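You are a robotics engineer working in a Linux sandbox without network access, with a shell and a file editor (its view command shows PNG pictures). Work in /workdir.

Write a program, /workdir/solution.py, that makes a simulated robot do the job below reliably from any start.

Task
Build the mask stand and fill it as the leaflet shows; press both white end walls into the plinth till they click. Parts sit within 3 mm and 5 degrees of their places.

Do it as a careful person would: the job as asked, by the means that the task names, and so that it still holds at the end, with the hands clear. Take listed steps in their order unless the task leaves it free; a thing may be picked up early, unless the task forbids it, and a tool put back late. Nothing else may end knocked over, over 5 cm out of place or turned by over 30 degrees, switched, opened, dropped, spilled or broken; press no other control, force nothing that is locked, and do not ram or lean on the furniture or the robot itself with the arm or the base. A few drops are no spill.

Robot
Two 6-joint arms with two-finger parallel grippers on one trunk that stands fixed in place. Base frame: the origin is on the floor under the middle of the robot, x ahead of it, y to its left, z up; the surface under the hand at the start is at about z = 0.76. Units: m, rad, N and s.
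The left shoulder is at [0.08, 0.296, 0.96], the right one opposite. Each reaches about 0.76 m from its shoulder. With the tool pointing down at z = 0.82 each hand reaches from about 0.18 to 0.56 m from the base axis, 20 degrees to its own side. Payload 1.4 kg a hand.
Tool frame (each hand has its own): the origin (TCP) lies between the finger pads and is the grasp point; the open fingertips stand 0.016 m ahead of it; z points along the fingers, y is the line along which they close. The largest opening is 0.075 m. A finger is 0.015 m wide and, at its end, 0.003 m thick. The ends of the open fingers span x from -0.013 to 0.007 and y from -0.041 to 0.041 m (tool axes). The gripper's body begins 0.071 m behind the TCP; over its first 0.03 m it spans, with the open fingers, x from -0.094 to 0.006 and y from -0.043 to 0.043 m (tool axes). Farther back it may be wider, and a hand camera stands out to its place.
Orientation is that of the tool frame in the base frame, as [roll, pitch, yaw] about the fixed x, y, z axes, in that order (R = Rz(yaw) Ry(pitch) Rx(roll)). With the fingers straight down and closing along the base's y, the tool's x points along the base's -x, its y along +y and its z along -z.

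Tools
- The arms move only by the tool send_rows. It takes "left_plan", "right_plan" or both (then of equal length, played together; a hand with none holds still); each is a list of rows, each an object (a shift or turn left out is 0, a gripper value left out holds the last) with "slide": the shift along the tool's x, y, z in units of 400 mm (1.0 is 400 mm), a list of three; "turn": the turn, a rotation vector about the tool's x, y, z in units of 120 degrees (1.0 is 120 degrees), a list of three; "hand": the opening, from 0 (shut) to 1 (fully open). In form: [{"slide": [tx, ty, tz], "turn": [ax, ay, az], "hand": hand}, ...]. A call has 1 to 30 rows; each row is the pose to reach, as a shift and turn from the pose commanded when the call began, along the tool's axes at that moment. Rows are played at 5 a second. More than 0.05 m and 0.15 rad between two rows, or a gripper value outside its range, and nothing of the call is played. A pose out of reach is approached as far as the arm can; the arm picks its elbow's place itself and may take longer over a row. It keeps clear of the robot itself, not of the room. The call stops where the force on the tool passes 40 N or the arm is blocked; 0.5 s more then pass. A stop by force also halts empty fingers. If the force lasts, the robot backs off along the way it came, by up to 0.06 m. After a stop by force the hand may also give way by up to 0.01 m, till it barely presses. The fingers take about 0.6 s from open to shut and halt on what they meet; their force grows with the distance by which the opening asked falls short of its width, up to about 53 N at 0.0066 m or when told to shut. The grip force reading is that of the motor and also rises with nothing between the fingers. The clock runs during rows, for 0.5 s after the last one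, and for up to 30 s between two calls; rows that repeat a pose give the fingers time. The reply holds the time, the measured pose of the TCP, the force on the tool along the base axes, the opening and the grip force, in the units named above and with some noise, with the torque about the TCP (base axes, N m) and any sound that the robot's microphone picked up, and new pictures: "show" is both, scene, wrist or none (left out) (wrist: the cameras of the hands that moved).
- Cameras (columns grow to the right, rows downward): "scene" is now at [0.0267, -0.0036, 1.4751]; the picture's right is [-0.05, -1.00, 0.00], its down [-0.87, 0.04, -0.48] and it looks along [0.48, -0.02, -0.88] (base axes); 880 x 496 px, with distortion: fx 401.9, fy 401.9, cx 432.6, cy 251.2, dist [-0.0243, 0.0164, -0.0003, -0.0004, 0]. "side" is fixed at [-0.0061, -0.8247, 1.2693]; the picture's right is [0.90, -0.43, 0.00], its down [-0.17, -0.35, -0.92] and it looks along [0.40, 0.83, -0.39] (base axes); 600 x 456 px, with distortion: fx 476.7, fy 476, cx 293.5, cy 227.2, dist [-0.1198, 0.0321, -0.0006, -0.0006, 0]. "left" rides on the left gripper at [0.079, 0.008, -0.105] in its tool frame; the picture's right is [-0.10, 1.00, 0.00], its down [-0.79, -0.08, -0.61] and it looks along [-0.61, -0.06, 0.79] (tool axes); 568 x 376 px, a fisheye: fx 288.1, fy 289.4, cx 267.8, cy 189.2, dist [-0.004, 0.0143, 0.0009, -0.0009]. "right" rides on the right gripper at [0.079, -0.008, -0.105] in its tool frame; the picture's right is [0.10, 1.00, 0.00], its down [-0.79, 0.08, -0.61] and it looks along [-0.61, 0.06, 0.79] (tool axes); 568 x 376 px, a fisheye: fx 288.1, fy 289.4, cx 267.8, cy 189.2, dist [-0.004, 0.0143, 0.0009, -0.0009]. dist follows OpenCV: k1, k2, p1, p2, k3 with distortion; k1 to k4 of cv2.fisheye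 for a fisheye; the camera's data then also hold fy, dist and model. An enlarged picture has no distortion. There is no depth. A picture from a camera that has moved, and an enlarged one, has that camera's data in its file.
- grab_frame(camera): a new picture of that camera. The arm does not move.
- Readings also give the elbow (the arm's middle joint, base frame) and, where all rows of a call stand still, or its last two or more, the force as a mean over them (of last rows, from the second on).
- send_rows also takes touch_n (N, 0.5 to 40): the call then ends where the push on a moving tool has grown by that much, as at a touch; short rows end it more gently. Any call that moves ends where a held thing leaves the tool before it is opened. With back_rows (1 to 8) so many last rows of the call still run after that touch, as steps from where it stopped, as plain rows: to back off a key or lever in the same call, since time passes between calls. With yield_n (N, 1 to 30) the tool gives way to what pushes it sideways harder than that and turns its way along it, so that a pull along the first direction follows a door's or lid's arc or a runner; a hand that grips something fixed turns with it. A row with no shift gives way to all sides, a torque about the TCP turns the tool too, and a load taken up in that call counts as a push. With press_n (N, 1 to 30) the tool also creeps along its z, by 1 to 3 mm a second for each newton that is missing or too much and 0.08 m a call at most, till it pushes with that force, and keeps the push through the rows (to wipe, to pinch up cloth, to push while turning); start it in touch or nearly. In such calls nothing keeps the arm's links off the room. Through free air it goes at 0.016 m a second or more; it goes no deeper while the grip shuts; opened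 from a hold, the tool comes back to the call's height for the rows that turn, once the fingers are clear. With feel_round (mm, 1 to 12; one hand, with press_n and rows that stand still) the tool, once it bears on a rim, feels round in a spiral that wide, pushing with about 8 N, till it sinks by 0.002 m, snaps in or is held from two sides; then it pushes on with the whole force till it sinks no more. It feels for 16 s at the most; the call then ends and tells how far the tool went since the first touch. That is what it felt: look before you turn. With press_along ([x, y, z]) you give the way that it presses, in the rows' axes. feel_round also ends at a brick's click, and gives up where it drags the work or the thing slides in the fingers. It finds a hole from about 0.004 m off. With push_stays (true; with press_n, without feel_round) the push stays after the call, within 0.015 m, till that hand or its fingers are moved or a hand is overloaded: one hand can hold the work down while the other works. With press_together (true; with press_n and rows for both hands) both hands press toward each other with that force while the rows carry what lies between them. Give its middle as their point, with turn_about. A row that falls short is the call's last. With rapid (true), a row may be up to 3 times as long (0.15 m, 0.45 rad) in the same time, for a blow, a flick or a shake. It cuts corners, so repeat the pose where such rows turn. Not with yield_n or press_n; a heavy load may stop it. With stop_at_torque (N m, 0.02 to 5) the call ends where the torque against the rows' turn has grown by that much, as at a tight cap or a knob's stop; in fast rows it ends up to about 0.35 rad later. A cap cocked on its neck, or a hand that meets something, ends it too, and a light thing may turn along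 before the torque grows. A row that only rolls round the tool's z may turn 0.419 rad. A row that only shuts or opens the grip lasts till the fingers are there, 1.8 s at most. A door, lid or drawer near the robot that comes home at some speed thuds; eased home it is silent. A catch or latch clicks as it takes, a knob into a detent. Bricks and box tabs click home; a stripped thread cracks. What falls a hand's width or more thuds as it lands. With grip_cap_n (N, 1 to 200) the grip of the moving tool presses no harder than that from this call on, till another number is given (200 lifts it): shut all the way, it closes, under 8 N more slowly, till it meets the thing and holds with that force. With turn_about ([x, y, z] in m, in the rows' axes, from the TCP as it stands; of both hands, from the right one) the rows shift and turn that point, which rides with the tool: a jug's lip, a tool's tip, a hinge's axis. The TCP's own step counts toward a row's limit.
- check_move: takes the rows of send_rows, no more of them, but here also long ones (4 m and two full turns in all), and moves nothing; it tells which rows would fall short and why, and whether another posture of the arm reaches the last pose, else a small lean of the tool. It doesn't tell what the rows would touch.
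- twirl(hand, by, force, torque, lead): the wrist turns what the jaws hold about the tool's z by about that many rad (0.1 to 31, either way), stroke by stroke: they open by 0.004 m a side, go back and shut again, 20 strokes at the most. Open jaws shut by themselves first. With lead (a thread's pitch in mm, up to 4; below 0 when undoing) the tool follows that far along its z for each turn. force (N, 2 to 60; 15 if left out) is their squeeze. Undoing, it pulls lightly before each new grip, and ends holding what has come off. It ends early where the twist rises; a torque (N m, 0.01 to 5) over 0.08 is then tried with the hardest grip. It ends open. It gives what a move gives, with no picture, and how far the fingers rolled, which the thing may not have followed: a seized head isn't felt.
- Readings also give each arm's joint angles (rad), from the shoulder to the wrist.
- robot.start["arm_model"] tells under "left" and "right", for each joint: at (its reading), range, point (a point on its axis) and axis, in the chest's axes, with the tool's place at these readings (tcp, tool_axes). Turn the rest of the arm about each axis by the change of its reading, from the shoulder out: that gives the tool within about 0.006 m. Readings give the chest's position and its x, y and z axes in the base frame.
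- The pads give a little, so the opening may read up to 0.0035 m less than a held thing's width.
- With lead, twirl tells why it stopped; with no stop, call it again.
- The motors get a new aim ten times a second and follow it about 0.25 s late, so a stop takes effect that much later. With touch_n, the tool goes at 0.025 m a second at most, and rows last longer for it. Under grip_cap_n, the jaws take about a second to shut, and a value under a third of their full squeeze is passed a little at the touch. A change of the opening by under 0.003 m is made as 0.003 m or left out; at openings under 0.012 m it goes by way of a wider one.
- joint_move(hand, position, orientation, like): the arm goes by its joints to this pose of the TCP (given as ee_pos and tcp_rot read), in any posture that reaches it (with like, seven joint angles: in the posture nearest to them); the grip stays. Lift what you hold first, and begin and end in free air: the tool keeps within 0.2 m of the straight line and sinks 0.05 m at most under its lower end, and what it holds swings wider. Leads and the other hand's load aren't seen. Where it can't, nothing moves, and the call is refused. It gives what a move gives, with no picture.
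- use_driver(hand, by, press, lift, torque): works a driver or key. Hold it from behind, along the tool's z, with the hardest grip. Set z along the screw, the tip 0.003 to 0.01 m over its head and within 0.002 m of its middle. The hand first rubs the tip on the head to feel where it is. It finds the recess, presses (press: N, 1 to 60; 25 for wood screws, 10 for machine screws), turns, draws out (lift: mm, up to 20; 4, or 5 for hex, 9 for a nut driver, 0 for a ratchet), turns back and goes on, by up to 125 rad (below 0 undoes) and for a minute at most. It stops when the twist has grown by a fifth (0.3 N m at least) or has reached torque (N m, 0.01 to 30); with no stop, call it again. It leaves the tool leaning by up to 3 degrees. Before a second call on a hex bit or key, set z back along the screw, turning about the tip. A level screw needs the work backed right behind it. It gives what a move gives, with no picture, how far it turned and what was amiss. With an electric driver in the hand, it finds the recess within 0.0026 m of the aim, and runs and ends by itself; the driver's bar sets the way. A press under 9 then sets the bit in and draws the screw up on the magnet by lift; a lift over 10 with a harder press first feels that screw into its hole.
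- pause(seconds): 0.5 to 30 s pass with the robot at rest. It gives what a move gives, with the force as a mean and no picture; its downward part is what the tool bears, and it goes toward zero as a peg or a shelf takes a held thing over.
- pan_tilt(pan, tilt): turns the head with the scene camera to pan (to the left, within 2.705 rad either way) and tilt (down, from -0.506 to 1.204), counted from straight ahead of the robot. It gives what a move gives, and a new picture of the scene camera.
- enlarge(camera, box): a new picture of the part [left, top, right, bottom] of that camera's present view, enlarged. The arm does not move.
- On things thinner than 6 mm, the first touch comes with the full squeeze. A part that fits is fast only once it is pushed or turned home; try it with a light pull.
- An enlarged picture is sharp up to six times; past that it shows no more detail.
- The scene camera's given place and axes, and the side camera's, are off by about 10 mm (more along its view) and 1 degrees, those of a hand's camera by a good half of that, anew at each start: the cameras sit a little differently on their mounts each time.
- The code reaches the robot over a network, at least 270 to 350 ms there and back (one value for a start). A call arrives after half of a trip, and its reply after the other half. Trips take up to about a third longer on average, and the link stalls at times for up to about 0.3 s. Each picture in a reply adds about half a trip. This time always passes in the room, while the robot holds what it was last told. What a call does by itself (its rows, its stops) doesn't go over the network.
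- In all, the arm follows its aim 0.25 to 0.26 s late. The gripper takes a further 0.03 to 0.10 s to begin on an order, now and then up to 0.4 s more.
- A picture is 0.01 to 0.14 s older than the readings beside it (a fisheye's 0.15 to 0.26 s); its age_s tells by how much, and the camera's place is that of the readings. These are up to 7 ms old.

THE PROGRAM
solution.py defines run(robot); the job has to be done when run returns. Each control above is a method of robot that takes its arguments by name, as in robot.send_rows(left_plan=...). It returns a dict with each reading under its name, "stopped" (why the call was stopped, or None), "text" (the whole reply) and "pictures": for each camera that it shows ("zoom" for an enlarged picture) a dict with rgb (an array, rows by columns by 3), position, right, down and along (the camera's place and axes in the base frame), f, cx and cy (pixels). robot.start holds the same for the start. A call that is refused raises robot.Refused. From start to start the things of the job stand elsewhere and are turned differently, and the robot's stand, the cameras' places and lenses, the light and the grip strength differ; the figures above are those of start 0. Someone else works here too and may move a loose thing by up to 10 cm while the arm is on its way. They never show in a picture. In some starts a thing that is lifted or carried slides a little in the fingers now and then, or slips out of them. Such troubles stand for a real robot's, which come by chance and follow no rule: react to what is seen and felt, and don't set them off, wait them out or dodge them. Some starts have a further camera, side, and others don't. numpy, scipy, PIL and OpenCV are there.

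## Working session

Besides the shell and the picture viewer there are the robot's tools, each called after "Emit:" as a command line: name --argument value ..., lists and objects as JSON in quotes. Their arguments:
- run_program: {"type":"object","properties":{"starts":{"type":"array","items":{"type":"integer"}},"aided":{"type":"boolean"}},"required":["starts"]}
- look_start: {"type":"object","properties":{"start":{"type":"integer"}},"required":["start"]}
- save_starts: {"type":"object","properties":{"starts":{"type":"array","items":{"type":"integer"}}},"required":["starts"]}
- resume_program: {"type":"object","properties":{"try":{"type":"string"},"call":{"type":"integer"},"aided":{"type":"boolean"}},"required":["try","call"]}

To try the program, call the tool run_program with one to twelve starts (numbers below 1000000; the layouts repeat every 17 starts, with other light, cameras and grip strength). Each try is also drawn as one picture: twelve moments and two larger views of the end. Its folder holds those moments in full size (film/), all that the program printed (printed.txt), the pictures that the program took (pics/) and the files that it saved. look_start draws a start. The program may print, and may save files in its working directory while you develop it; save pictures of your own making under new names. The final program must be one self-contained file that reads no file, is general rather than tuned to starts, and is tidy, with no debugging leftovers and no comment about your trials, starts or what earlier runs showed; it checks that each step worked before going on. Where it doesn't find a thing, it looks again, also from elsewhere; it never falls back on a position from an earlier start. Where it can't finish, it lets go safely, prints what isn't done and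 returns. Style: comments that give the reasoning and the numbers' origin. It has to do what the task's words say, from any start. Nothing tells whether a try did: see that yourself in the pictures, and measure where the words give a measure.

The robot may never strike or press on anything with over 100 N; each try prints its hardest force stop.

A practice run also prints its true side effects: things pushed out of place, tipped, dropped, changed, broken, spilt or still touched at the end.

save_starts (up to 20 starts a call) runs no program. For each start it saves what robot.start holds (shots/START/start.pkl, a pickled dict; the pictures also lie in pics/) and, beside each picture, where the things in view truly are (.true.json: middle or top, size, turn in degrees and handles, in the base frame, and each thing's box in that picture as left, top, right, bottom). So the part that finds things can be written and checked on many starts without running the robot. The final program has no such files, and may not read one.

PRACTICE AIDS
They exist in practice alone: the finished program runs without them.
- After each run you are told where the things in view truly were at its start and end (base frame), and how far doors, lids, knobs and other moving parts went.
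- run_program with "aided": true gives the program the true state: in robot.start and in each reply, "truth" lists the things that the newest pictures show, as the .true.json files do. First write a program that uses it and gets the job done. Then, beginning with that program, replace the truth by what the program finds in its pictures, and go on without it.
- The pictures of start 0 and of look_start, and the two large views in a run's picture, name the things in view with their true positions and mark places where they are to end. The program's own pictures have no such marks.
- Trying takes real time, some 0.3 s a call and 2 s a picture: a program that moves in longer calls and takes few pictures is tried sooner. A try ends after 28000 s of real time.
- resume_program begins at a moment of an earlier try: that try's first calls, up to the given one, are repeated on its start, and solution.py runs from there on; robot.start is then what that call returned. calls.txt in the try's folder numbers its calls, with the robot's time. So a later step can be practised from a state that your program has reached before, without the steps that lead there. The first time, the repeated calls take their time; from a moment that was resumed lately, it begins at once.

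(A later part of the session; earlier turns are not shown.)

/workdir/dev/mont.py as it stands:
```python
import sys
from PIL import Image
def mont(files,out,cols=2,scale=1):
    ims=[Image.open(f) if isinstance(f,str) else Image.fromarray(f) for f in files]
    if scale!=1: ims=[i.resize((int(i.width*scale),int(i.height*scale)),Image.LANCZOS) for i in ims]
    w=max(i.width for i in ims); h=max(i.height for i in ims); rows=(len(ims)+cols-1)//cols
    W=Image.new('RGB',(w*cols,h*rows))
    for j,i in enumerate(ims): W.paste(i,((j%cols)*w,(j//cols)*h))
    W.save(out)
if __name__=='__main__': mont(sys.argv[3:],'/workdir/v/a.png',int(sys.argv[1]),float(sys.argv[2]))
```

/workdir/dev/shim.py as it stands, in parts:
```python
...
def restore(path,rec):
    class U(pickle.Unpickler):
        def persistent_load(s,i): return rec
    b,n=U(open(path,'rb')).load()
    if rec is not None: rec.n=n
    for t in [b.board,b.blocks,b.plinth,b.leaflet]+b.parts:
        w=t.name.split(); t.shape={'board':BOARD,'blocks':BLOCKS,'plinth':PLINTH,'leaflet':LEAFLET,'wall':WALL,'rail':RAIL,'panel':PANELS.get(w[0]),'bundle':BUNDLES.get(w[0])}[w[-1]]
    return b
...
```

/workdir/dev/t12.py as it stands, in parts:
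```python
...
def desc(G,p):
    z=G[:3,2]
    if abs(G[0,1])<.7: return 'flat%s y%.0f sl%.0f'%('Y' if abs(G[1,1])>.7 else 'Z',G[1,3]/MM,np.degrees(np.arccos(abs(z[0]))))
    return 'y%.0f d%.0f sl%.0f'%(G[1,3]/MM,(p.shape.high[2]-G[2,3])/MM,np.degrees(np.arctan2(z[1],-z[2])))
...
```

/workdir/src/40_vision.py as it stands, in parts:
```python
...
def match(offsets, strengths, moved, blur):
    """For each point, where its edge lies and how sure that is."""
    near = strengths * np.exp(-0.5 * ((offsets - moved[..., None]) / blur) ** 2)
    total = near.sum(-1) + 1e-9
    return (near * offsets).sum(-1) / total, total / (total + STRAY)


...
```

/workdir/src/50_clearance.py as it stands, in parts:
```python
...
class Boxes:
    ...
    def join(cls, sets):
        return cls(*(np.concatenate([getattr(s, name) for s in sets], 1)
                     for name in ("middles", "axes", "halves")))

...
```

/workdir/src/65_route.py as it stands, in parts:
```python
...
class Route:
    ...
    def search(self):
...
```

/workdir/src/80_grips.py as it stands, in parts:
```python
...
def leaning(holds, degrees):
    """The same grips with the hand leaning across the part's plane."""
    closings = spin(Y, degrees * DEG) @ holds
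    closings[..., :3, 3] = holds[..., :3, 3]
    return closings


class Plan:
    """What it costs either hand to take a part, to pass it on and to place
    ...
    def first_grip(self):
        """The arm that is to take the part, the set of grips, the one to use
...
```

View /workdir/runs/041_start77/film.png

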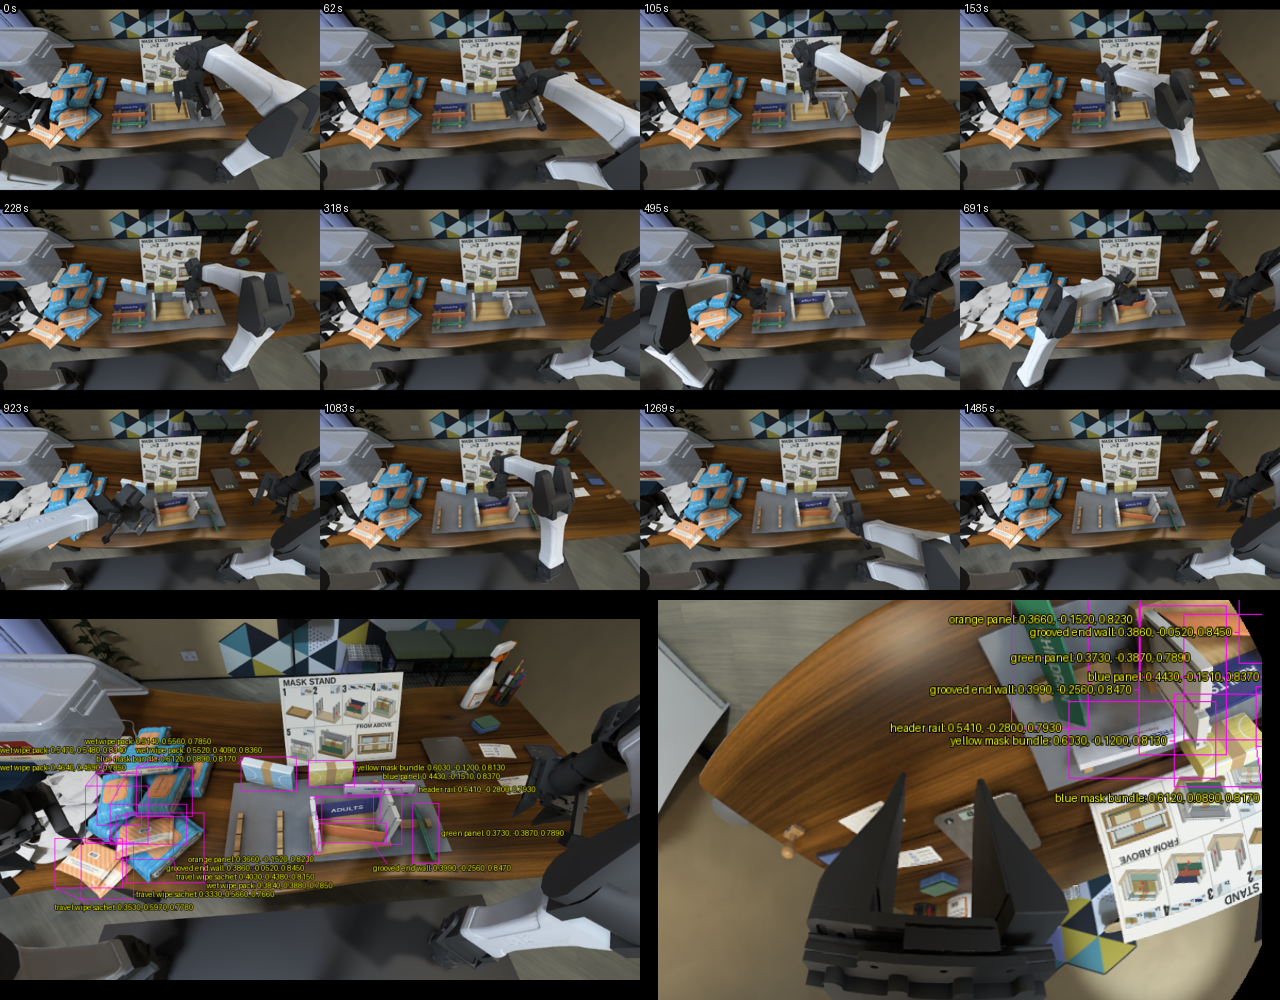

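```bash
cd /workdir/runs/041_start77; grep "^12[4-9] \|^1[3-7][0-9] " log.txt | cut -c1-210 | sed 's/sag \[[^]]*\]//' ; python3 ../../dev/mont.py 1 0.75 o130.jpg o145.jpg o155.jpg o167.jpg
```

```text
125 l f q [ 0.67  0.93  0.64  0.93  0.95 -0.66] move [  483   365 -1118   351   198   596] err [-1  1  5  0 -4 -2]  [-0.7 0.5 -2.0 | 0.1 0.3 -0.2] foot [472.8 -116.8 926.2 | 0.0 0.0 0.0]
128 l f q [ 0.66  0.9   0.74  0.83  0.92 -0.65] move [ -12  -42  106 -104  -40   16] err [ 1 10 -6  5  3  0]  [0.1 -0.1 -4.2 | 0.4 0.3 0.1] foot [473.2 -116.6 912.8 | 0.0 0.0 0.0]
131 l f q [ 0.66  0.88  0.75  0.83  0.92 -0.64] move [  0 -12  16 -13  -2   0] err [ 1 -1 -1 11  2  1]  [-1.6 1.1 -0.2 | 0.4 0.4 0.1] foot [471.6 -115.6 914.9 | 0.0 0.0 0.0]
132 l f q [ 0.66  0.89  0.75  0.82  0.91 -0.65] move [ -1   1   1 -11  -2  -1] err [-1  5 -2  2  1  0]  [0.4 0.4 -2.2 | 0.2 0.2 0.1] foot [473.8 -116.5 912.9 | 0.0 0.0 0.0]
133 l c q [ 0.66  0.86  0.85  0.71  0.91 -0.64] move [  1 -22 100 -83  -1   0] err [  1  -9   3 -31  -5   2]  [3.1 -4.1 8.0 | -1.5 -1.4 -0.2] foot [478.1 -122.8 906.7 | 0.0 0.0 0.0]
134 l c q [ 0.66  0.86  0.85  0.72  0.91 -0.64] move [-1  9 -2 30  5 -2] err [  1  -8  -4 -17  -8   1]  [1.6 -3.5 8.5 | -1.3 -1.1 -0.3] foot [476.2 -122.0 907.0 | 0.0 0.0 0.0]
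137 l c q [ 0.66  0.88  0.74  0.83  0.9  -0.65] move [  -1   26 -104  107    4   -2] err [-1 -7  2  1 -5  1]  [-0.7 0.5 3.7 | -0.3 -0.0 -0.1] foot [472.9 -117.0 921.9 | 0.0 0.0 0.0]
140 l f q [ 0.66  0.88  0.75  0.82  0.91 -0.65] move [ -1   6  12 -11   5  -3] err [ 1 -1 -6  7 -3 -1]  [-1.3 -0.6 2.0 | -0.1 0.0 -0.2] foot [472.1 -117.8 917.2 | 0.0 0.0 0.0]
141 l f q [ 0.66  0.89  0.77  0.81  0.91 -0.65] move [-1  1  6 -7  3  1] err [ 0  0 13 -9  0 -2]  [-0.1 0.3 -4.1 | 0.2 0.1 -0.0] foot [473.3 -116.6 911.1 | 0.0 0.0 0.0]
142 l c q [ 0.66  0.86  0.86  0.7   0.9  -0.65] move [  0 -18  85 -72   0   2] err [ -1  -9   0 -33  -9  -1]  [4.3 -4.0 9.3 | -1.8 -1.7 -0.3] foot [479.4 -123.0 907.9 | 0.0 0.0 0.0]
143 l c q [ 0.66  0.86  0.85  0.72  0.9  -0.65] move [ 1  9  1 32  9  1] err [  0  -7  -9 -18  -8   1]  [2.8 -3.8 9.7 | -1.5 -1.3 -0.3] foot [477.6 -122.5 908.2 | 0.0 0.0 0.0]
146 l c q [ 0.66  0.87  0.76  0.81  0.91 -0.64] move [  3  18 -92  99   9   7] err [-3 -8  6 -7 -4  0]  [1.0 0.7 3.8 | -0.5 -0.3 0.0] foot [475.0 -117.1 922.0 | 0.0 0.0 0.0]
149 l f q [ 0.66  0.88  0.77  0.8   0.9  -0.64] move [ 2 10  7 -3 -1 -4] err [-1  1  1 -3 -1  1]  [0.3 -0.1 -0.4 | -0.1 0.0 0.0] foot [474.0 -117.4 914.7 | 0.0 0.0 0.0]
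150 l f q [ 0.66  0.87  0.76  0.81  0.91 -0.64] move [ 1 -1 -1  3  1 -1] err [-1 -8 -6  6  4  1]  [0.4 0.8 6.0 | -0.2 -0.4 0.2] foot [474.5 -116.6 921.1 | 0.0 0.0 0.0]
151 l f q [ 0.66  0.88  0.78  0.8   0.91 -0.64] move [ 1  8  6 -6 -4 -1] err [-1 -3  8 -6  0  1]  [0.2 0.4 -0.2 | -0.1 -0.0 0.1] foot [473.9 -116.9 914.9 | 0.0 0.0 0.0]
152 l c q [ 0.66  0.87  0.87  0.72  0.9  -0.64] move [  1 -13  89 -75   1  -1] err [  0   8   5 -10  -3   2]  [0.2 -0.8 -5.3 | 0.0 0.3 -0.1] foot [473.6 -118.0 893.2 | 0.0 0.0 0.0]
153 l c q [ 0.66  0.87  0.87  0.72  0.9  -0.64] move [ 0 -8 -4  9  3 -2] err [ 1  8  4 -7 -2  3]  [-0.3 -0.9 -4.9 | 0.1 0.4 -0.0] foot [473.0 -118.0 893.4 | 0.0 0.0 0.0]
156 l c q [ 0.66  0.87  0.96  0.62  0.91 -0.64] move [  0   2 101 -99  15   9] err [-1  1 -8  3 -7 -3]  [0.3 -1.1 2.7 | -0.4 -0.2 -0.3] foot [473.8 -117.8 869.1 | 0.0 0.0 0.0]
159 l c q [ 0.66  0.88  1.07  0.51  0.91 -0.64] move [  -1   10  101 -105    0   -4] err [  1  -4   5 -10  -4   3]  [-0.2 -1.2 1.9 | -0.5 -0.1 -0.1] foot [473.2 -118.4 840.3 | 0.0 0.0 0.0
162 l c q [ 0.65  0.88  1.12  0.44  0.89 -0.65] move [-11   8  64 -61 -24 -22] err [ 4 -5 -7 -2  3  5]  [0.6 -2.7 5.4 | -0.4 -0.5 0.1] foot [474.3 -120.3 825.8 | 0.0 0.0 0.0]
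165 l c q [ 0.66  0.91  1.09  0.47  0.9  -0.64] move [  5  22 -20  20  33  15] err [  1   1 -16   9 -18  -4]  [-0.9 -3.1 5.4 | -0.9 0.1 -0.8] foot [472.2 -121.2 822.8 | 0.0 0.0 0.0]
169 l c q [ 0.6   0.79  1.09  0.61  0.86 -0.7 ] move [ -54 -120   10  146  -31  -57] err [ -2   7 -11  -4  -7   0]  [2.4 -1.6 1.2 | -0.5 -0.2 -0.1] 
172 l f q [-0.64 -0.12  1.73  1.23  1.57  0.01] move [-1246  -912   643   629   714   712] err [ 1 -2 -3 -6 -6  2]  [2.3 -0.0 1.5 | 0.1 -0.7 -0.1] 
```

View /workdir/v/a.png

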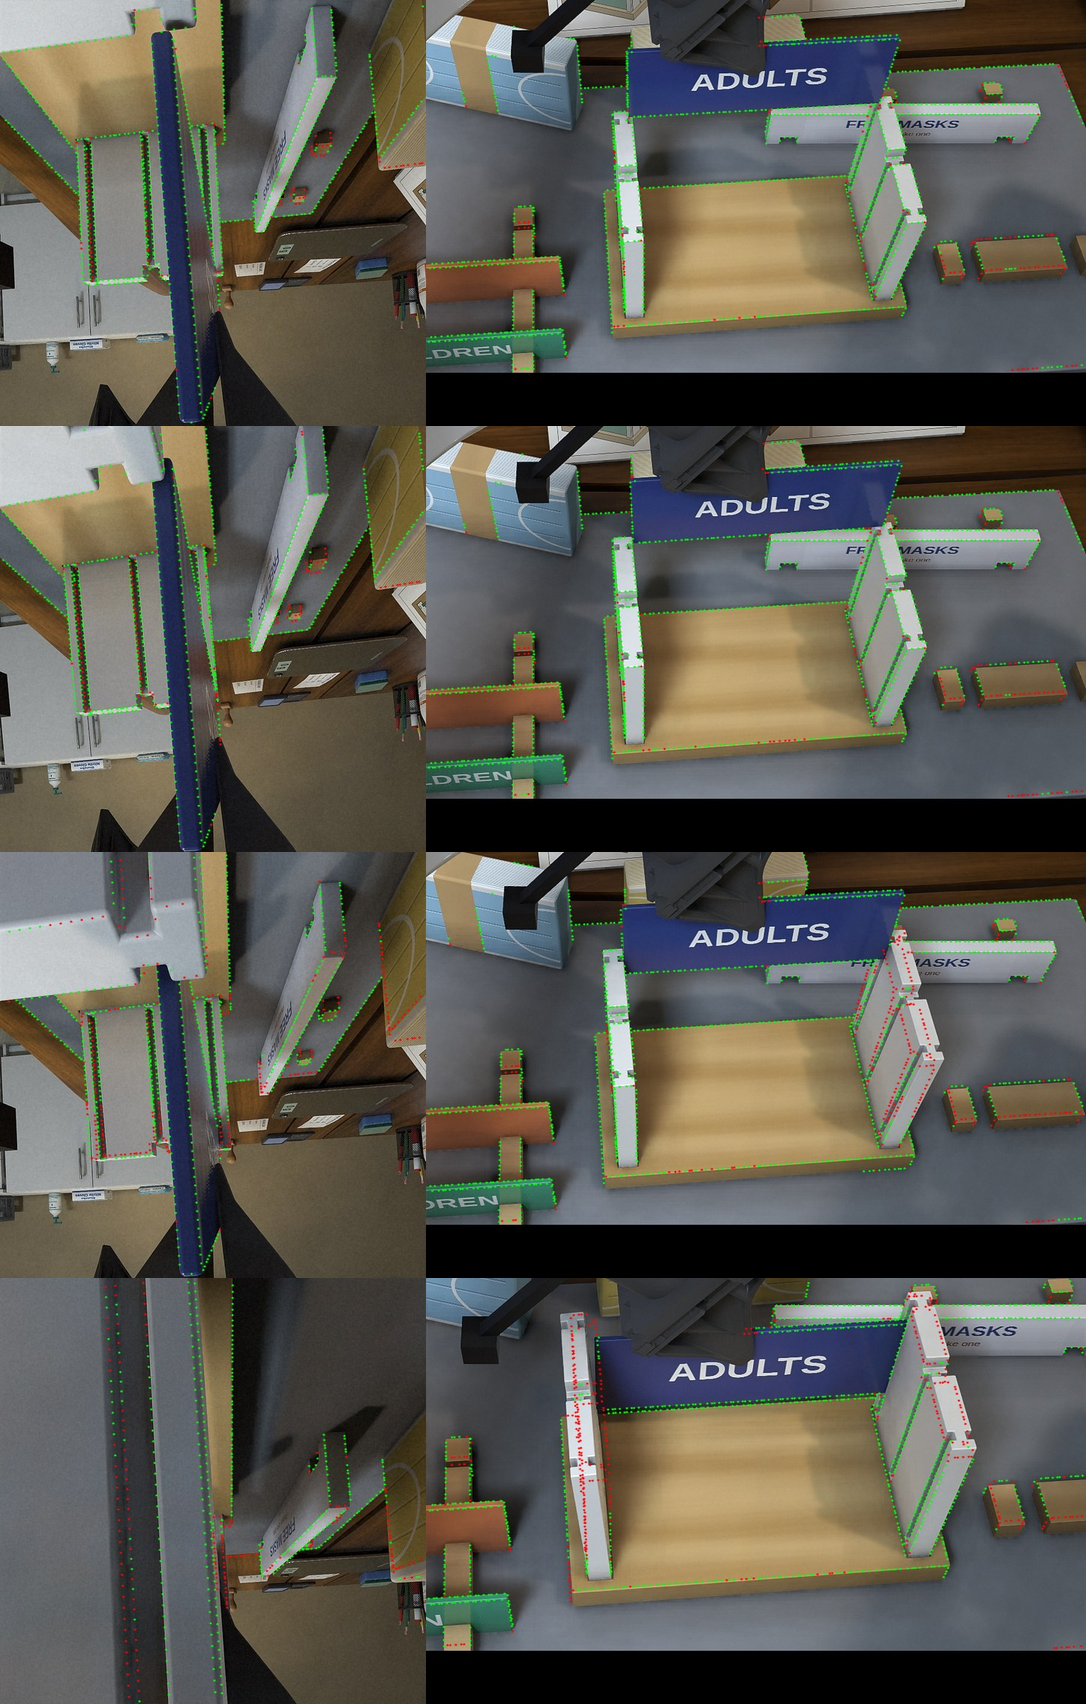

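```bash
cd /workdir/runs; cat > ../dev/t43.py <<'EOF'
import re,glob,sys
for r in sorted(sum((glob.glob('/workdir/runs/'+p+'*/log.txt') for p in sys.argv[1:]),[])):
    cur=None; out=[]; al=0
    for l in open(r):
        m=re.match(r'plan (\w+ \w+)',l)
        if m:
            cur=m.group(1); 
            if 'panel' in cur: out.append('\n   '+cur[:2]+':')
        if not cur or 'panel' not in cur: continue
        m=re.search(r'all:\d+/([\d.]+)',l)
        if m: al=float(m.group(1))
        if 'heard' in l: out.append(l.split()[-1][0].upper())
        if l.startswith(('in ','stage')):
            v=[float(x) for x in re.findall(r'-?\d[\d.]*',l)][-6:]
            out.append('%s(%.1f %.1f y%.1f|%2.0f)'%(l[0],v[0],v[3],v[1],al*100))
        if l.startswith('seat'): out.append('S%s'%l.split()[4])
        if l.startswith('trouble'): out.append('TROUBLE')
        if l.startswith('touch'): cur=None
    print(r.split('/')[-2],' '.join(out)[:900])
EOF
python3 ../dev/t43.py 041 032 | cut -c1-170
```

```text
032_start35 
032_start44 
   bl: i(-0.5 -0.5 y0.6|89) s(-0.0 0.1 y0.4|88) s(-0.4 0.5 y0.2|88) s(-0.1 1.3 y-1.1|88) s(0.0 1.1 y-0.7|87) S0.96 
   or: i(-0.4 -0.2 y-0.1|86) s(-0.6 -0.3 y0.0|88) s(0.8 0.6 y0.5|89) s(0.2 0.5 y-0.3|90) s(1.1 0.7 y-0.1|89) S0.98 
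   gr: P i(-0.4 -0.4 y0.3|88) s(-0.8 -0.3 y0.1|87) s(-0.4 1.0 y-0.9|88) s(-0.1 0.2 y0.0|90) s(0.4 0.6 y-0.7|88) S0.97
032_start55 
032_start59 
   bl: i(-0.2 -0.4 y-0.2|87) s(-0.4 -0.1 y0.3|87) s(2.2 2.9 y5.4|85) P s(3.0 1.9 y6.4|81) s(3.6 2.1 y2.8|64) S0.97 
   or: i(-0.5 -0.0 y0.1|88) s(-0.6 0.3 y0.3|88) s(0.3 0.6 y0.3|87) s(-2.7 -0.8 y-0.1|87) s(-3.1 -1.6 y0.2|90) s(-4.1 -2.2 y-1.4|91) s(-4.2 -3.1 y-2.7|88) TROUBLE i(0.7 0.
   gr: i(-0.3 0.2 y-0.7|90) s(-0.4 0.4 y-0.7|86) s(-0.5 0.8 y-0.5|87) s(0.7 0.5 y0.1|90) s(-0.2 0.6 y-0.7|90) S0.98
032_start60 
   bl: i(0.1 -0.6 y0.5|90) s(0.3 0.0 y0.7|89) s(-0.8 0.5 y-0.2|90) s(-0.2 1.5 y-0.9|90) s(-0.1 0.8 y-0.8|89) S0.97 
   or: i(0.4 0.4 y0.3|89) s(0.7 1.0 y-0.4|86) s(2.4 0.9 y2.0|87) s(1.3 0.6 y2.3|87) s(5.4 0.5 y2.3|84) S0.96 
   gr: i(-0.4 -0.1 y0.3|89) s(-0.4 0.3 y-0.5|85) s(-0.8 1.2 y-1.8|83) P s(0.8 0.9 y0.8|86) s(0.8 1.2 y-0.2|85) S0.96
032_start62 
   bl: i(-0.4 -0.2 y-0.4|87) s(4.3 0.6 y3.7|88) s(1.9 0.9 y0.7|82) s(1.6 1.5 y-1.6|80) s(0.3 1.5 y-2.4|79) S0.99 TROUBLE 
   or: TROUBLE 
   gr: TROUBLE 
   bl: s(0.1 0.7 y0.6|81) S0.96 TROUBLE 
   or: i(1.9 4.8 y-7.7|77) i(1.1 3.4 y-9.1|76) i(1.7 5.1 y-8.2|77) i(1.0 0.7 y0.0|80) s(3.1 1.3 y0.7|80) s(2.7 0.1 y1.6|85) s(3.3 2.4 y0.8|87) S0.97 TROUBLE 
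   gr: i(0.4 0.3 y0.3|81) s(-0.2 1.1 y1.4|81) s(0.2 0.7 y-0.2|81) s(-0.7 0.1 y-0.5|79) s(2.2 0.9 y-0.1|86) S0.98 
   bl: S0.98 
   or: S0.97
041_start68 
041_start72 
   bl: P i(-0.0 -0.2 y0.2|87) S s(-0.2 0.2 y0.2|85) s(-0.3 1.1 y0.3|85) s(0.1 0.6 y-1.3|86) S0.96 
   or: i(-0.0 0.3 y-0.5|87) s(-0.1 0.5 y-0.4|85) s(0.9 1.2 y-0.6|84) s(2.7 0.1 y0.4|86) s(-3.5 0.5 y-1.1|88) s(-3.3 -1.9 y-3.5|88) s(2.0 -0.7 y-2.1|88) S0.98 
   gr: i(-0.1 -0.1 y-0.3|89) s(0.1 0.4 y-0.6|88) s(-0.4 0.4 y-0.7|87) s(0.1 0.4 y-0.4|84) s(0.6 -0.0 y0.0|85) S0.98
041_start73 
   bl: i(0.2 0.1 y0.1|89) s(-0.2 -0.6 y0.9|88) s(0.7 0.6 y-0.1|87) s(0.3 0.2 y-0.1|85) s(0.2 0.1 y-0.2|87) S0.98 
   or: i(0.4 0.3 y0.1|86) s(0.3 0.2 y-0.1|85) s(0.3 0.1 y-0.1|85) s(0.9 0.1 y1.0|83) s(10.4 1.1 y4.9|84) S0.98 
   gr: i(0.7 0.4 y-0.0|87) s(0.3 0.0 y-0.0|87) s(0.0 0.4 y-1.0|85) s(-0.1 -0.0 y0.6|82) s(0.3 1.7 y1.2|82) S0.99
041_start76 
   bl: P i(-0.5 -0.3 y0.5|88) s(-1.0 -0.8 y0.6|87) s(-0.0 0.2 y-0.5|86) s(-0.8 0.3 y-2.3|87) s(-0.6 0.8 y-2.1|86) S0.97 
   or: i(-1.0 -0.9 y-0.0|89) s(-1.0 -0.7 y-0.7|87) s(0.7 -0.2 y-1.4|91) s(-0.7 -0.5 y-3.9|89) s(1.2 -0.2 y-1.8|90) S0.99 
   gr: P i(-1.1 -0.5 y-0.5|91) s(-0.9 -0.6 y-0.3|87) s(-0.6 0.3 y-1.5|91) s(1.5 2.0 y0.1|91) s(1.0 1.6 y-0.6|89) S0.98
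041_start77 
   bl: i(3.2 3.7 y-4.5|87) P i(4.5 5.9 y-3.4|87) P i(-3.6 -0.8 y-1.8|76) s(0.5 0.3 y-1.7|80) s(2.4 -0.8 y-4.2|74) s(-3.1 1.6 y-3.1|74) s(-2.0 1.1 y-4.0|70) S0.75 TROUBLE 
   or: i(-1.9 -0.3 y0.1|56) s(-3.8 -0.1 y3.2|54) s(-3.8 -0.8 y18.5|45) s(-7.1 6.3 y15.8|35) s(11.7 4.4 y-4.1|38) TROUBLE i(1.6 1.1 y-0.2|67) s(2.0 0.6 y-0.0|64) s(-3.3 -1
   gr: i(-0.5 -0.2 y0.7|62) s(0.0 -0.1 y0.3|63) s(0.4 0.4 y1.0|60) s(0.3 0.5 y0.7|59) s(-0.4 0.3 y1.2|66) TROUBLE T TROUBLE 
   bl: TROUBLE 
   bl: TROUBLE 
   or: TROUBLE 
   gr: TROUBLE 
   bl: TROUBLE 
   or: TROUBLE 
   gr: TROUBLE 
   bl: TROUBLE 
   or: TROUBLE TROUBLE TROUBLE S
041_start79 
   bl: P i(-0.0 -0.1 y0.2|89) S s(-0.6 0.3 y-0.2|90) s(0.6 2.1 y-2.8|88) P s(0.8 3.6 y-0.7|79) S0.99 
   or: i(-0.4 0.2 y-0.8|87) s(0.0 -0.0 y-0.8|85) s(1.0 -0.1 y0.1|85) s(1.6 -0.2 y0.6|89) S0.95 
   gr: i(0.2 -0.3 y-0.0|88) s(-0.1 -0.6 y0.8|86) s(1.0 -0.1 y0.8|87) s(1.5 0.3 y0.5|86) s(1.7 1.1 y1.6|86) S0.99
041_start80 
   bl: i(-0.4 -0.4 y-0.1|91) s(-0.5 -0.5 y0.0|90) P s(1.1 0.6 y-0.1|89) s(0.7 0.9 y0.4|88) s(-0.6 0.8 y-2.2|91) S0.99 
   or: i(0.2 0.1 y0.7|90) s(0.3 0.4 y0.1|87) s(0.3 0.2 y0.2|85) s(0.5 0.3 y0.3|89) s(1.7 0.5 y0.5|91) S1.00 
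   gr: P S i(-0.1 0.5 y-0.7|87) P s(0.6 0.0 y-0.2|86) s(0.2 0.4 y1.2|82) s(0.3 -0.1 y1.0|89) s(0.2 0.4 y0.4|90) S0.99
041_start83 
   bl: P S i(0.5 -0.0 y-0.7|88) s(-0.3 0.2 y-0.5|86) s(0.3 0.3 y0.2|88) s(-0.2 -0.1 y0.5|86) s(-0.8 -0.3 y-0.5|85) S0.97 
   or: P S i(-0.1 -0.2 y-0.2|89) s(-0.4 -0.6 y-0.1|88) s(1.0 0.5 y-0.6|85) s(-1.8 -0.5 y-0.3|88) s(-0.4 -0.8 y-0.3|88) S0.98 
   gr: i(-0.0 -0.1 y-0.5|89) s(0.5 0.3 y-0.7|87) P s(-0.2 -0.7 y-0.6|86) s(0.3 0.2 y-0.5|86) s(0.5 1.0 y-0.6|89) S0.99
041_start84 
   bl: i(0.5 -0.1 y-0.4|86) s(0.6 0.1 y-0.9|86) s(0.6 -0.2 y-0.8|87) s(0.6 0.1 y-1.0|87) s(-0.4 0.1 y-2.7|85) S0.96 
   or: i(0.8 0.3 y0.0|87) s(0.5 0.2 y0.0|86) s(0.2 0.1 y-0.4|85) s(-0.3 -0.2 y-0.6|86) s(-0.5 0.1 y-1.0|87) S0.97 
   gr: i(0.1 -0.3 y0.2|87) s(-0.1 -0.4 y0.2|90) s(-0.3 -0.4 y0.2|90) s(-0.4 -0.4 y0.1|91) s(-0.8 0.1 y-0.8|89) S0.98
```

```bash
cd /workdir/runs/041_start79; awk '/== t=1046/{f=1} /== t=1140/{exit} f' log.txt | cut -c1-220 | grep -v "^cand" | head -20; sed -n 384,394p calls.txt; ls o38* o39*; python3 - <<'EOF'
import sys,glob; sys.path.insert(0,'/workdir/dev')
from t12 import *
cp=sorted(glob.glob('/workdir/runs/041_start79/cp_*.pkl')); print([c[-7:-4] for c in cp])
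b=restore([c for c in cp if int(c[-7:-4])<391][-1],None)
for a in b.arms: a.given_mount=a.mount
p=b.bundles[1]; print(p.T); pl=Plan(b,p); arm,grips,hold,lean=pl.first_grip(); print(arm.side,desc(hold,p),lean, (p.T@leaning(hold,lean)))
EOF
python3 ../../dev/mont.py 1 0.75 o38[4-9].jpg
```

```text
== t=1046 ['blue bundle']
plan blue bundle 10.7
385 l f q [0.18 0.84 1.03 0.83 1.6  1.59] move [ 917  906 -647 -426   82 1845] err [ 1 -1  5 -8  0  1] sag [-1 -3 -4 -2 -1 -1] [0.5 -0.9 -0.4 | -0.1 -0.2 -0.0] 
  [387] look l d[0.2 -0.0 0.3 | -0.1 -0.5 -0.1] all:773/0.92 bluebun:526/0.96  0.4s
388 l f q [0.17 0.98 1.02 0.69 1.6  1.58] move [  -3  140  -11 -127    6   -6] err [ -1  -4   3 -10  -2  -2] sag [-1 -1 -5  3 -1  0] [1.6 -0.2 1.9 | -0.1 -0.6 -0.1] 
  [389] look l d[1.3 1.4 -0.1 | 0.2 0.2 0.2] all:214/0.96 bluebun:209/0.97  0.3s
390 l f q [0.17 0.98 1.04 0.69 1.59 1.58] move [-1 -2 11  0 -9 -3] err [ 0  1  5 -7 -2 -3] sag [-1 -1 -8  6  1  2] [-0.2 -0.4 -1.6 | -0.1 -0.0 -0.2] 
  [391] stopped in row 1 (left hand): the held thing left the tool; the commanded pose is now the measured one
trouble the left arm was stopped: stopped in row 1 (left hand): the held thing left the tool; the commanded pose is now the measured one
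checkpoint 396 call 396
== t=1091 ['blue bundle']
398 l f q [-0.74 -0.05  1.67  1.27  1.53 -0.25] move [ -908 -1032   636   567   -63 -1833] err [ 1  2 -8  6  0  1] sag [-1 -2 -4  3  1  1] [0.5 -0.2 1.5 | -0.0 -0.0 -0.0] 
stale blue bundle 87 0.5057471264367817
lying [-120.44  150.02   -0.2  -117.72  324.99    0.27] [ 1.   -0.02 -0.  ]
stroker left 1.3 [ 0.57  0.01 -0.82] [-0.02  1.   -0.  ]
401 l f q [ 0.49  0.57  1.87  0.16  1.86 -1.26] move [ 1224   617   203 -1113   328 -1013] err [ 0  4 -2 -3  1  1] sag [-1 -4 -3  5  0  1] [0.7 0.0 -0.9 | -0.0 -0.1 0.1] 
  [403] look l d[-0.5 -0.2 -0.7 | -0.2 0.2 -0.1] all:773/0.89 bluebun:292/0.86  0.5s
lying [-121.92  150.17    0.51 -119.46  325.15    0.24] [ 1.   -0.01 -0.  ]
404 l f q [ 0.46  0.71  1.79  0.08  1.84 -1.29] move [-29 143 -78 -73 -12 -29] err [ 1 -1  0  2  0  2] sag [-1 -4 -3  4  0  0] [-0.4 -0.1 0.2 | -0.0 0.1 0.1] 
start [-0.34 -0.1   0.22]
384 1067.3 s send_rows
385 1069.3 s send_rows
386 1069.7 s enlarge
387 1070.4 s enlarge
388 1075.6 s send_rows
389 1076.0 s enlarge
390 1079.7 s send_rows
391 1082.5 s send_rows
392 1084.3 s pause
393 1085.5 s joint_move
394 1087.1 s send_rows
o387.jpg
o389.jpg
['013', '059', '126', '169', '210', '289', '382', '396', '408', '416', '421', '426', '431']
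[[ 1.    0.01 -0.    0.64]
 [-0.01  1.    0.    0.15]
 [ 0.   -0.    1.    0.77]
 [ 0.    0.    0.    1.  ]]
plan blue bundle 10.7
left y0 d22 sl0 -24 [[-0.01 -0.91  0.41  0.64]
 [-1.    0.01 -0.01  0.15]
 [ 0.   -0.41 -0.91  0.84]
 [ 0.    0.    0.    1.  ]]ls: cannot access 'o39*': No such file or directory
```

View /workdir/v/a.png

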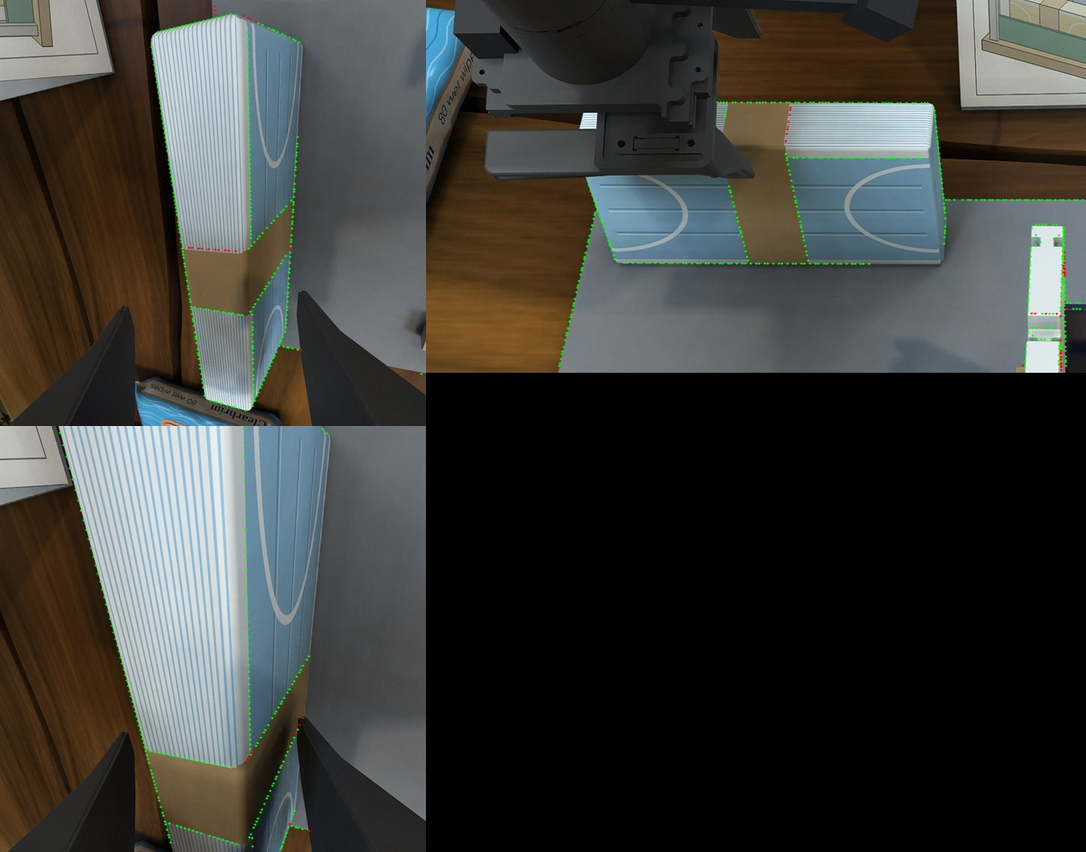

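```bash
cd /workdir; ls; wc -l src/*.py; ls dev; ls runs | tail -20
```

```text
dev
pics
runs
shots
solution.py
src
start0
v
   106 src/10_geometry.py
    84 src/20_kinematics.py
   145 src/30_shapes.py
    51 src/35_parts.py
   243 src/40_vision.py
    81 src/50_clearance.py
   237 src/55_search.py
   242 src/60_arm.py
   126 src/65_route.py
   265 src/70_bench.py
   244 src/80_grips.py
   118 src/85_survey.py
   329 src/87_fingertips.py
   343 src/90_steps.py
    61 src/99_run.py
  2675 total
__pycache__
base.py
bias.pkl
build.py
bundles.py
camsA.pkl
camsB.pkl
e1.py
e2.py
e3.py
ed.py
ev.sh
flow.py
layouts.py
lg.sh
lib.py
mont.py
resume.txt
s1.py
s2.py
s3.py
s4.py
s5.py
s6.py
seg.sh
shim.py
stand.py
t1.py
t10.py
t11.py
t12.py
t13.py
t14.py
t15.py
t16.py
t17.py
t18.py
t19.py
t2.py
t20.py
t21.py
t22.py
t23.py
t24.py
t25.py
t26.py
t27.py
t28.py
t29.py
t3.py
t30.py
t31.py
t32.py
t4.py
t40.py
t41.py
t42.py
t43.py
t5.py
t6.py
t7.py
t8.py
t9.py
tr.sh
walls.py
walls2.py
037_start49
038_start29
038_start30
038_start32
038_start49
039_start55
039_start60
039_start62
039_start66
040_start66
041_start68
041_start72
041_start73
041_start76
041_start77
041_start79
041_start80
041_start83
041_start84
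042_start68
```

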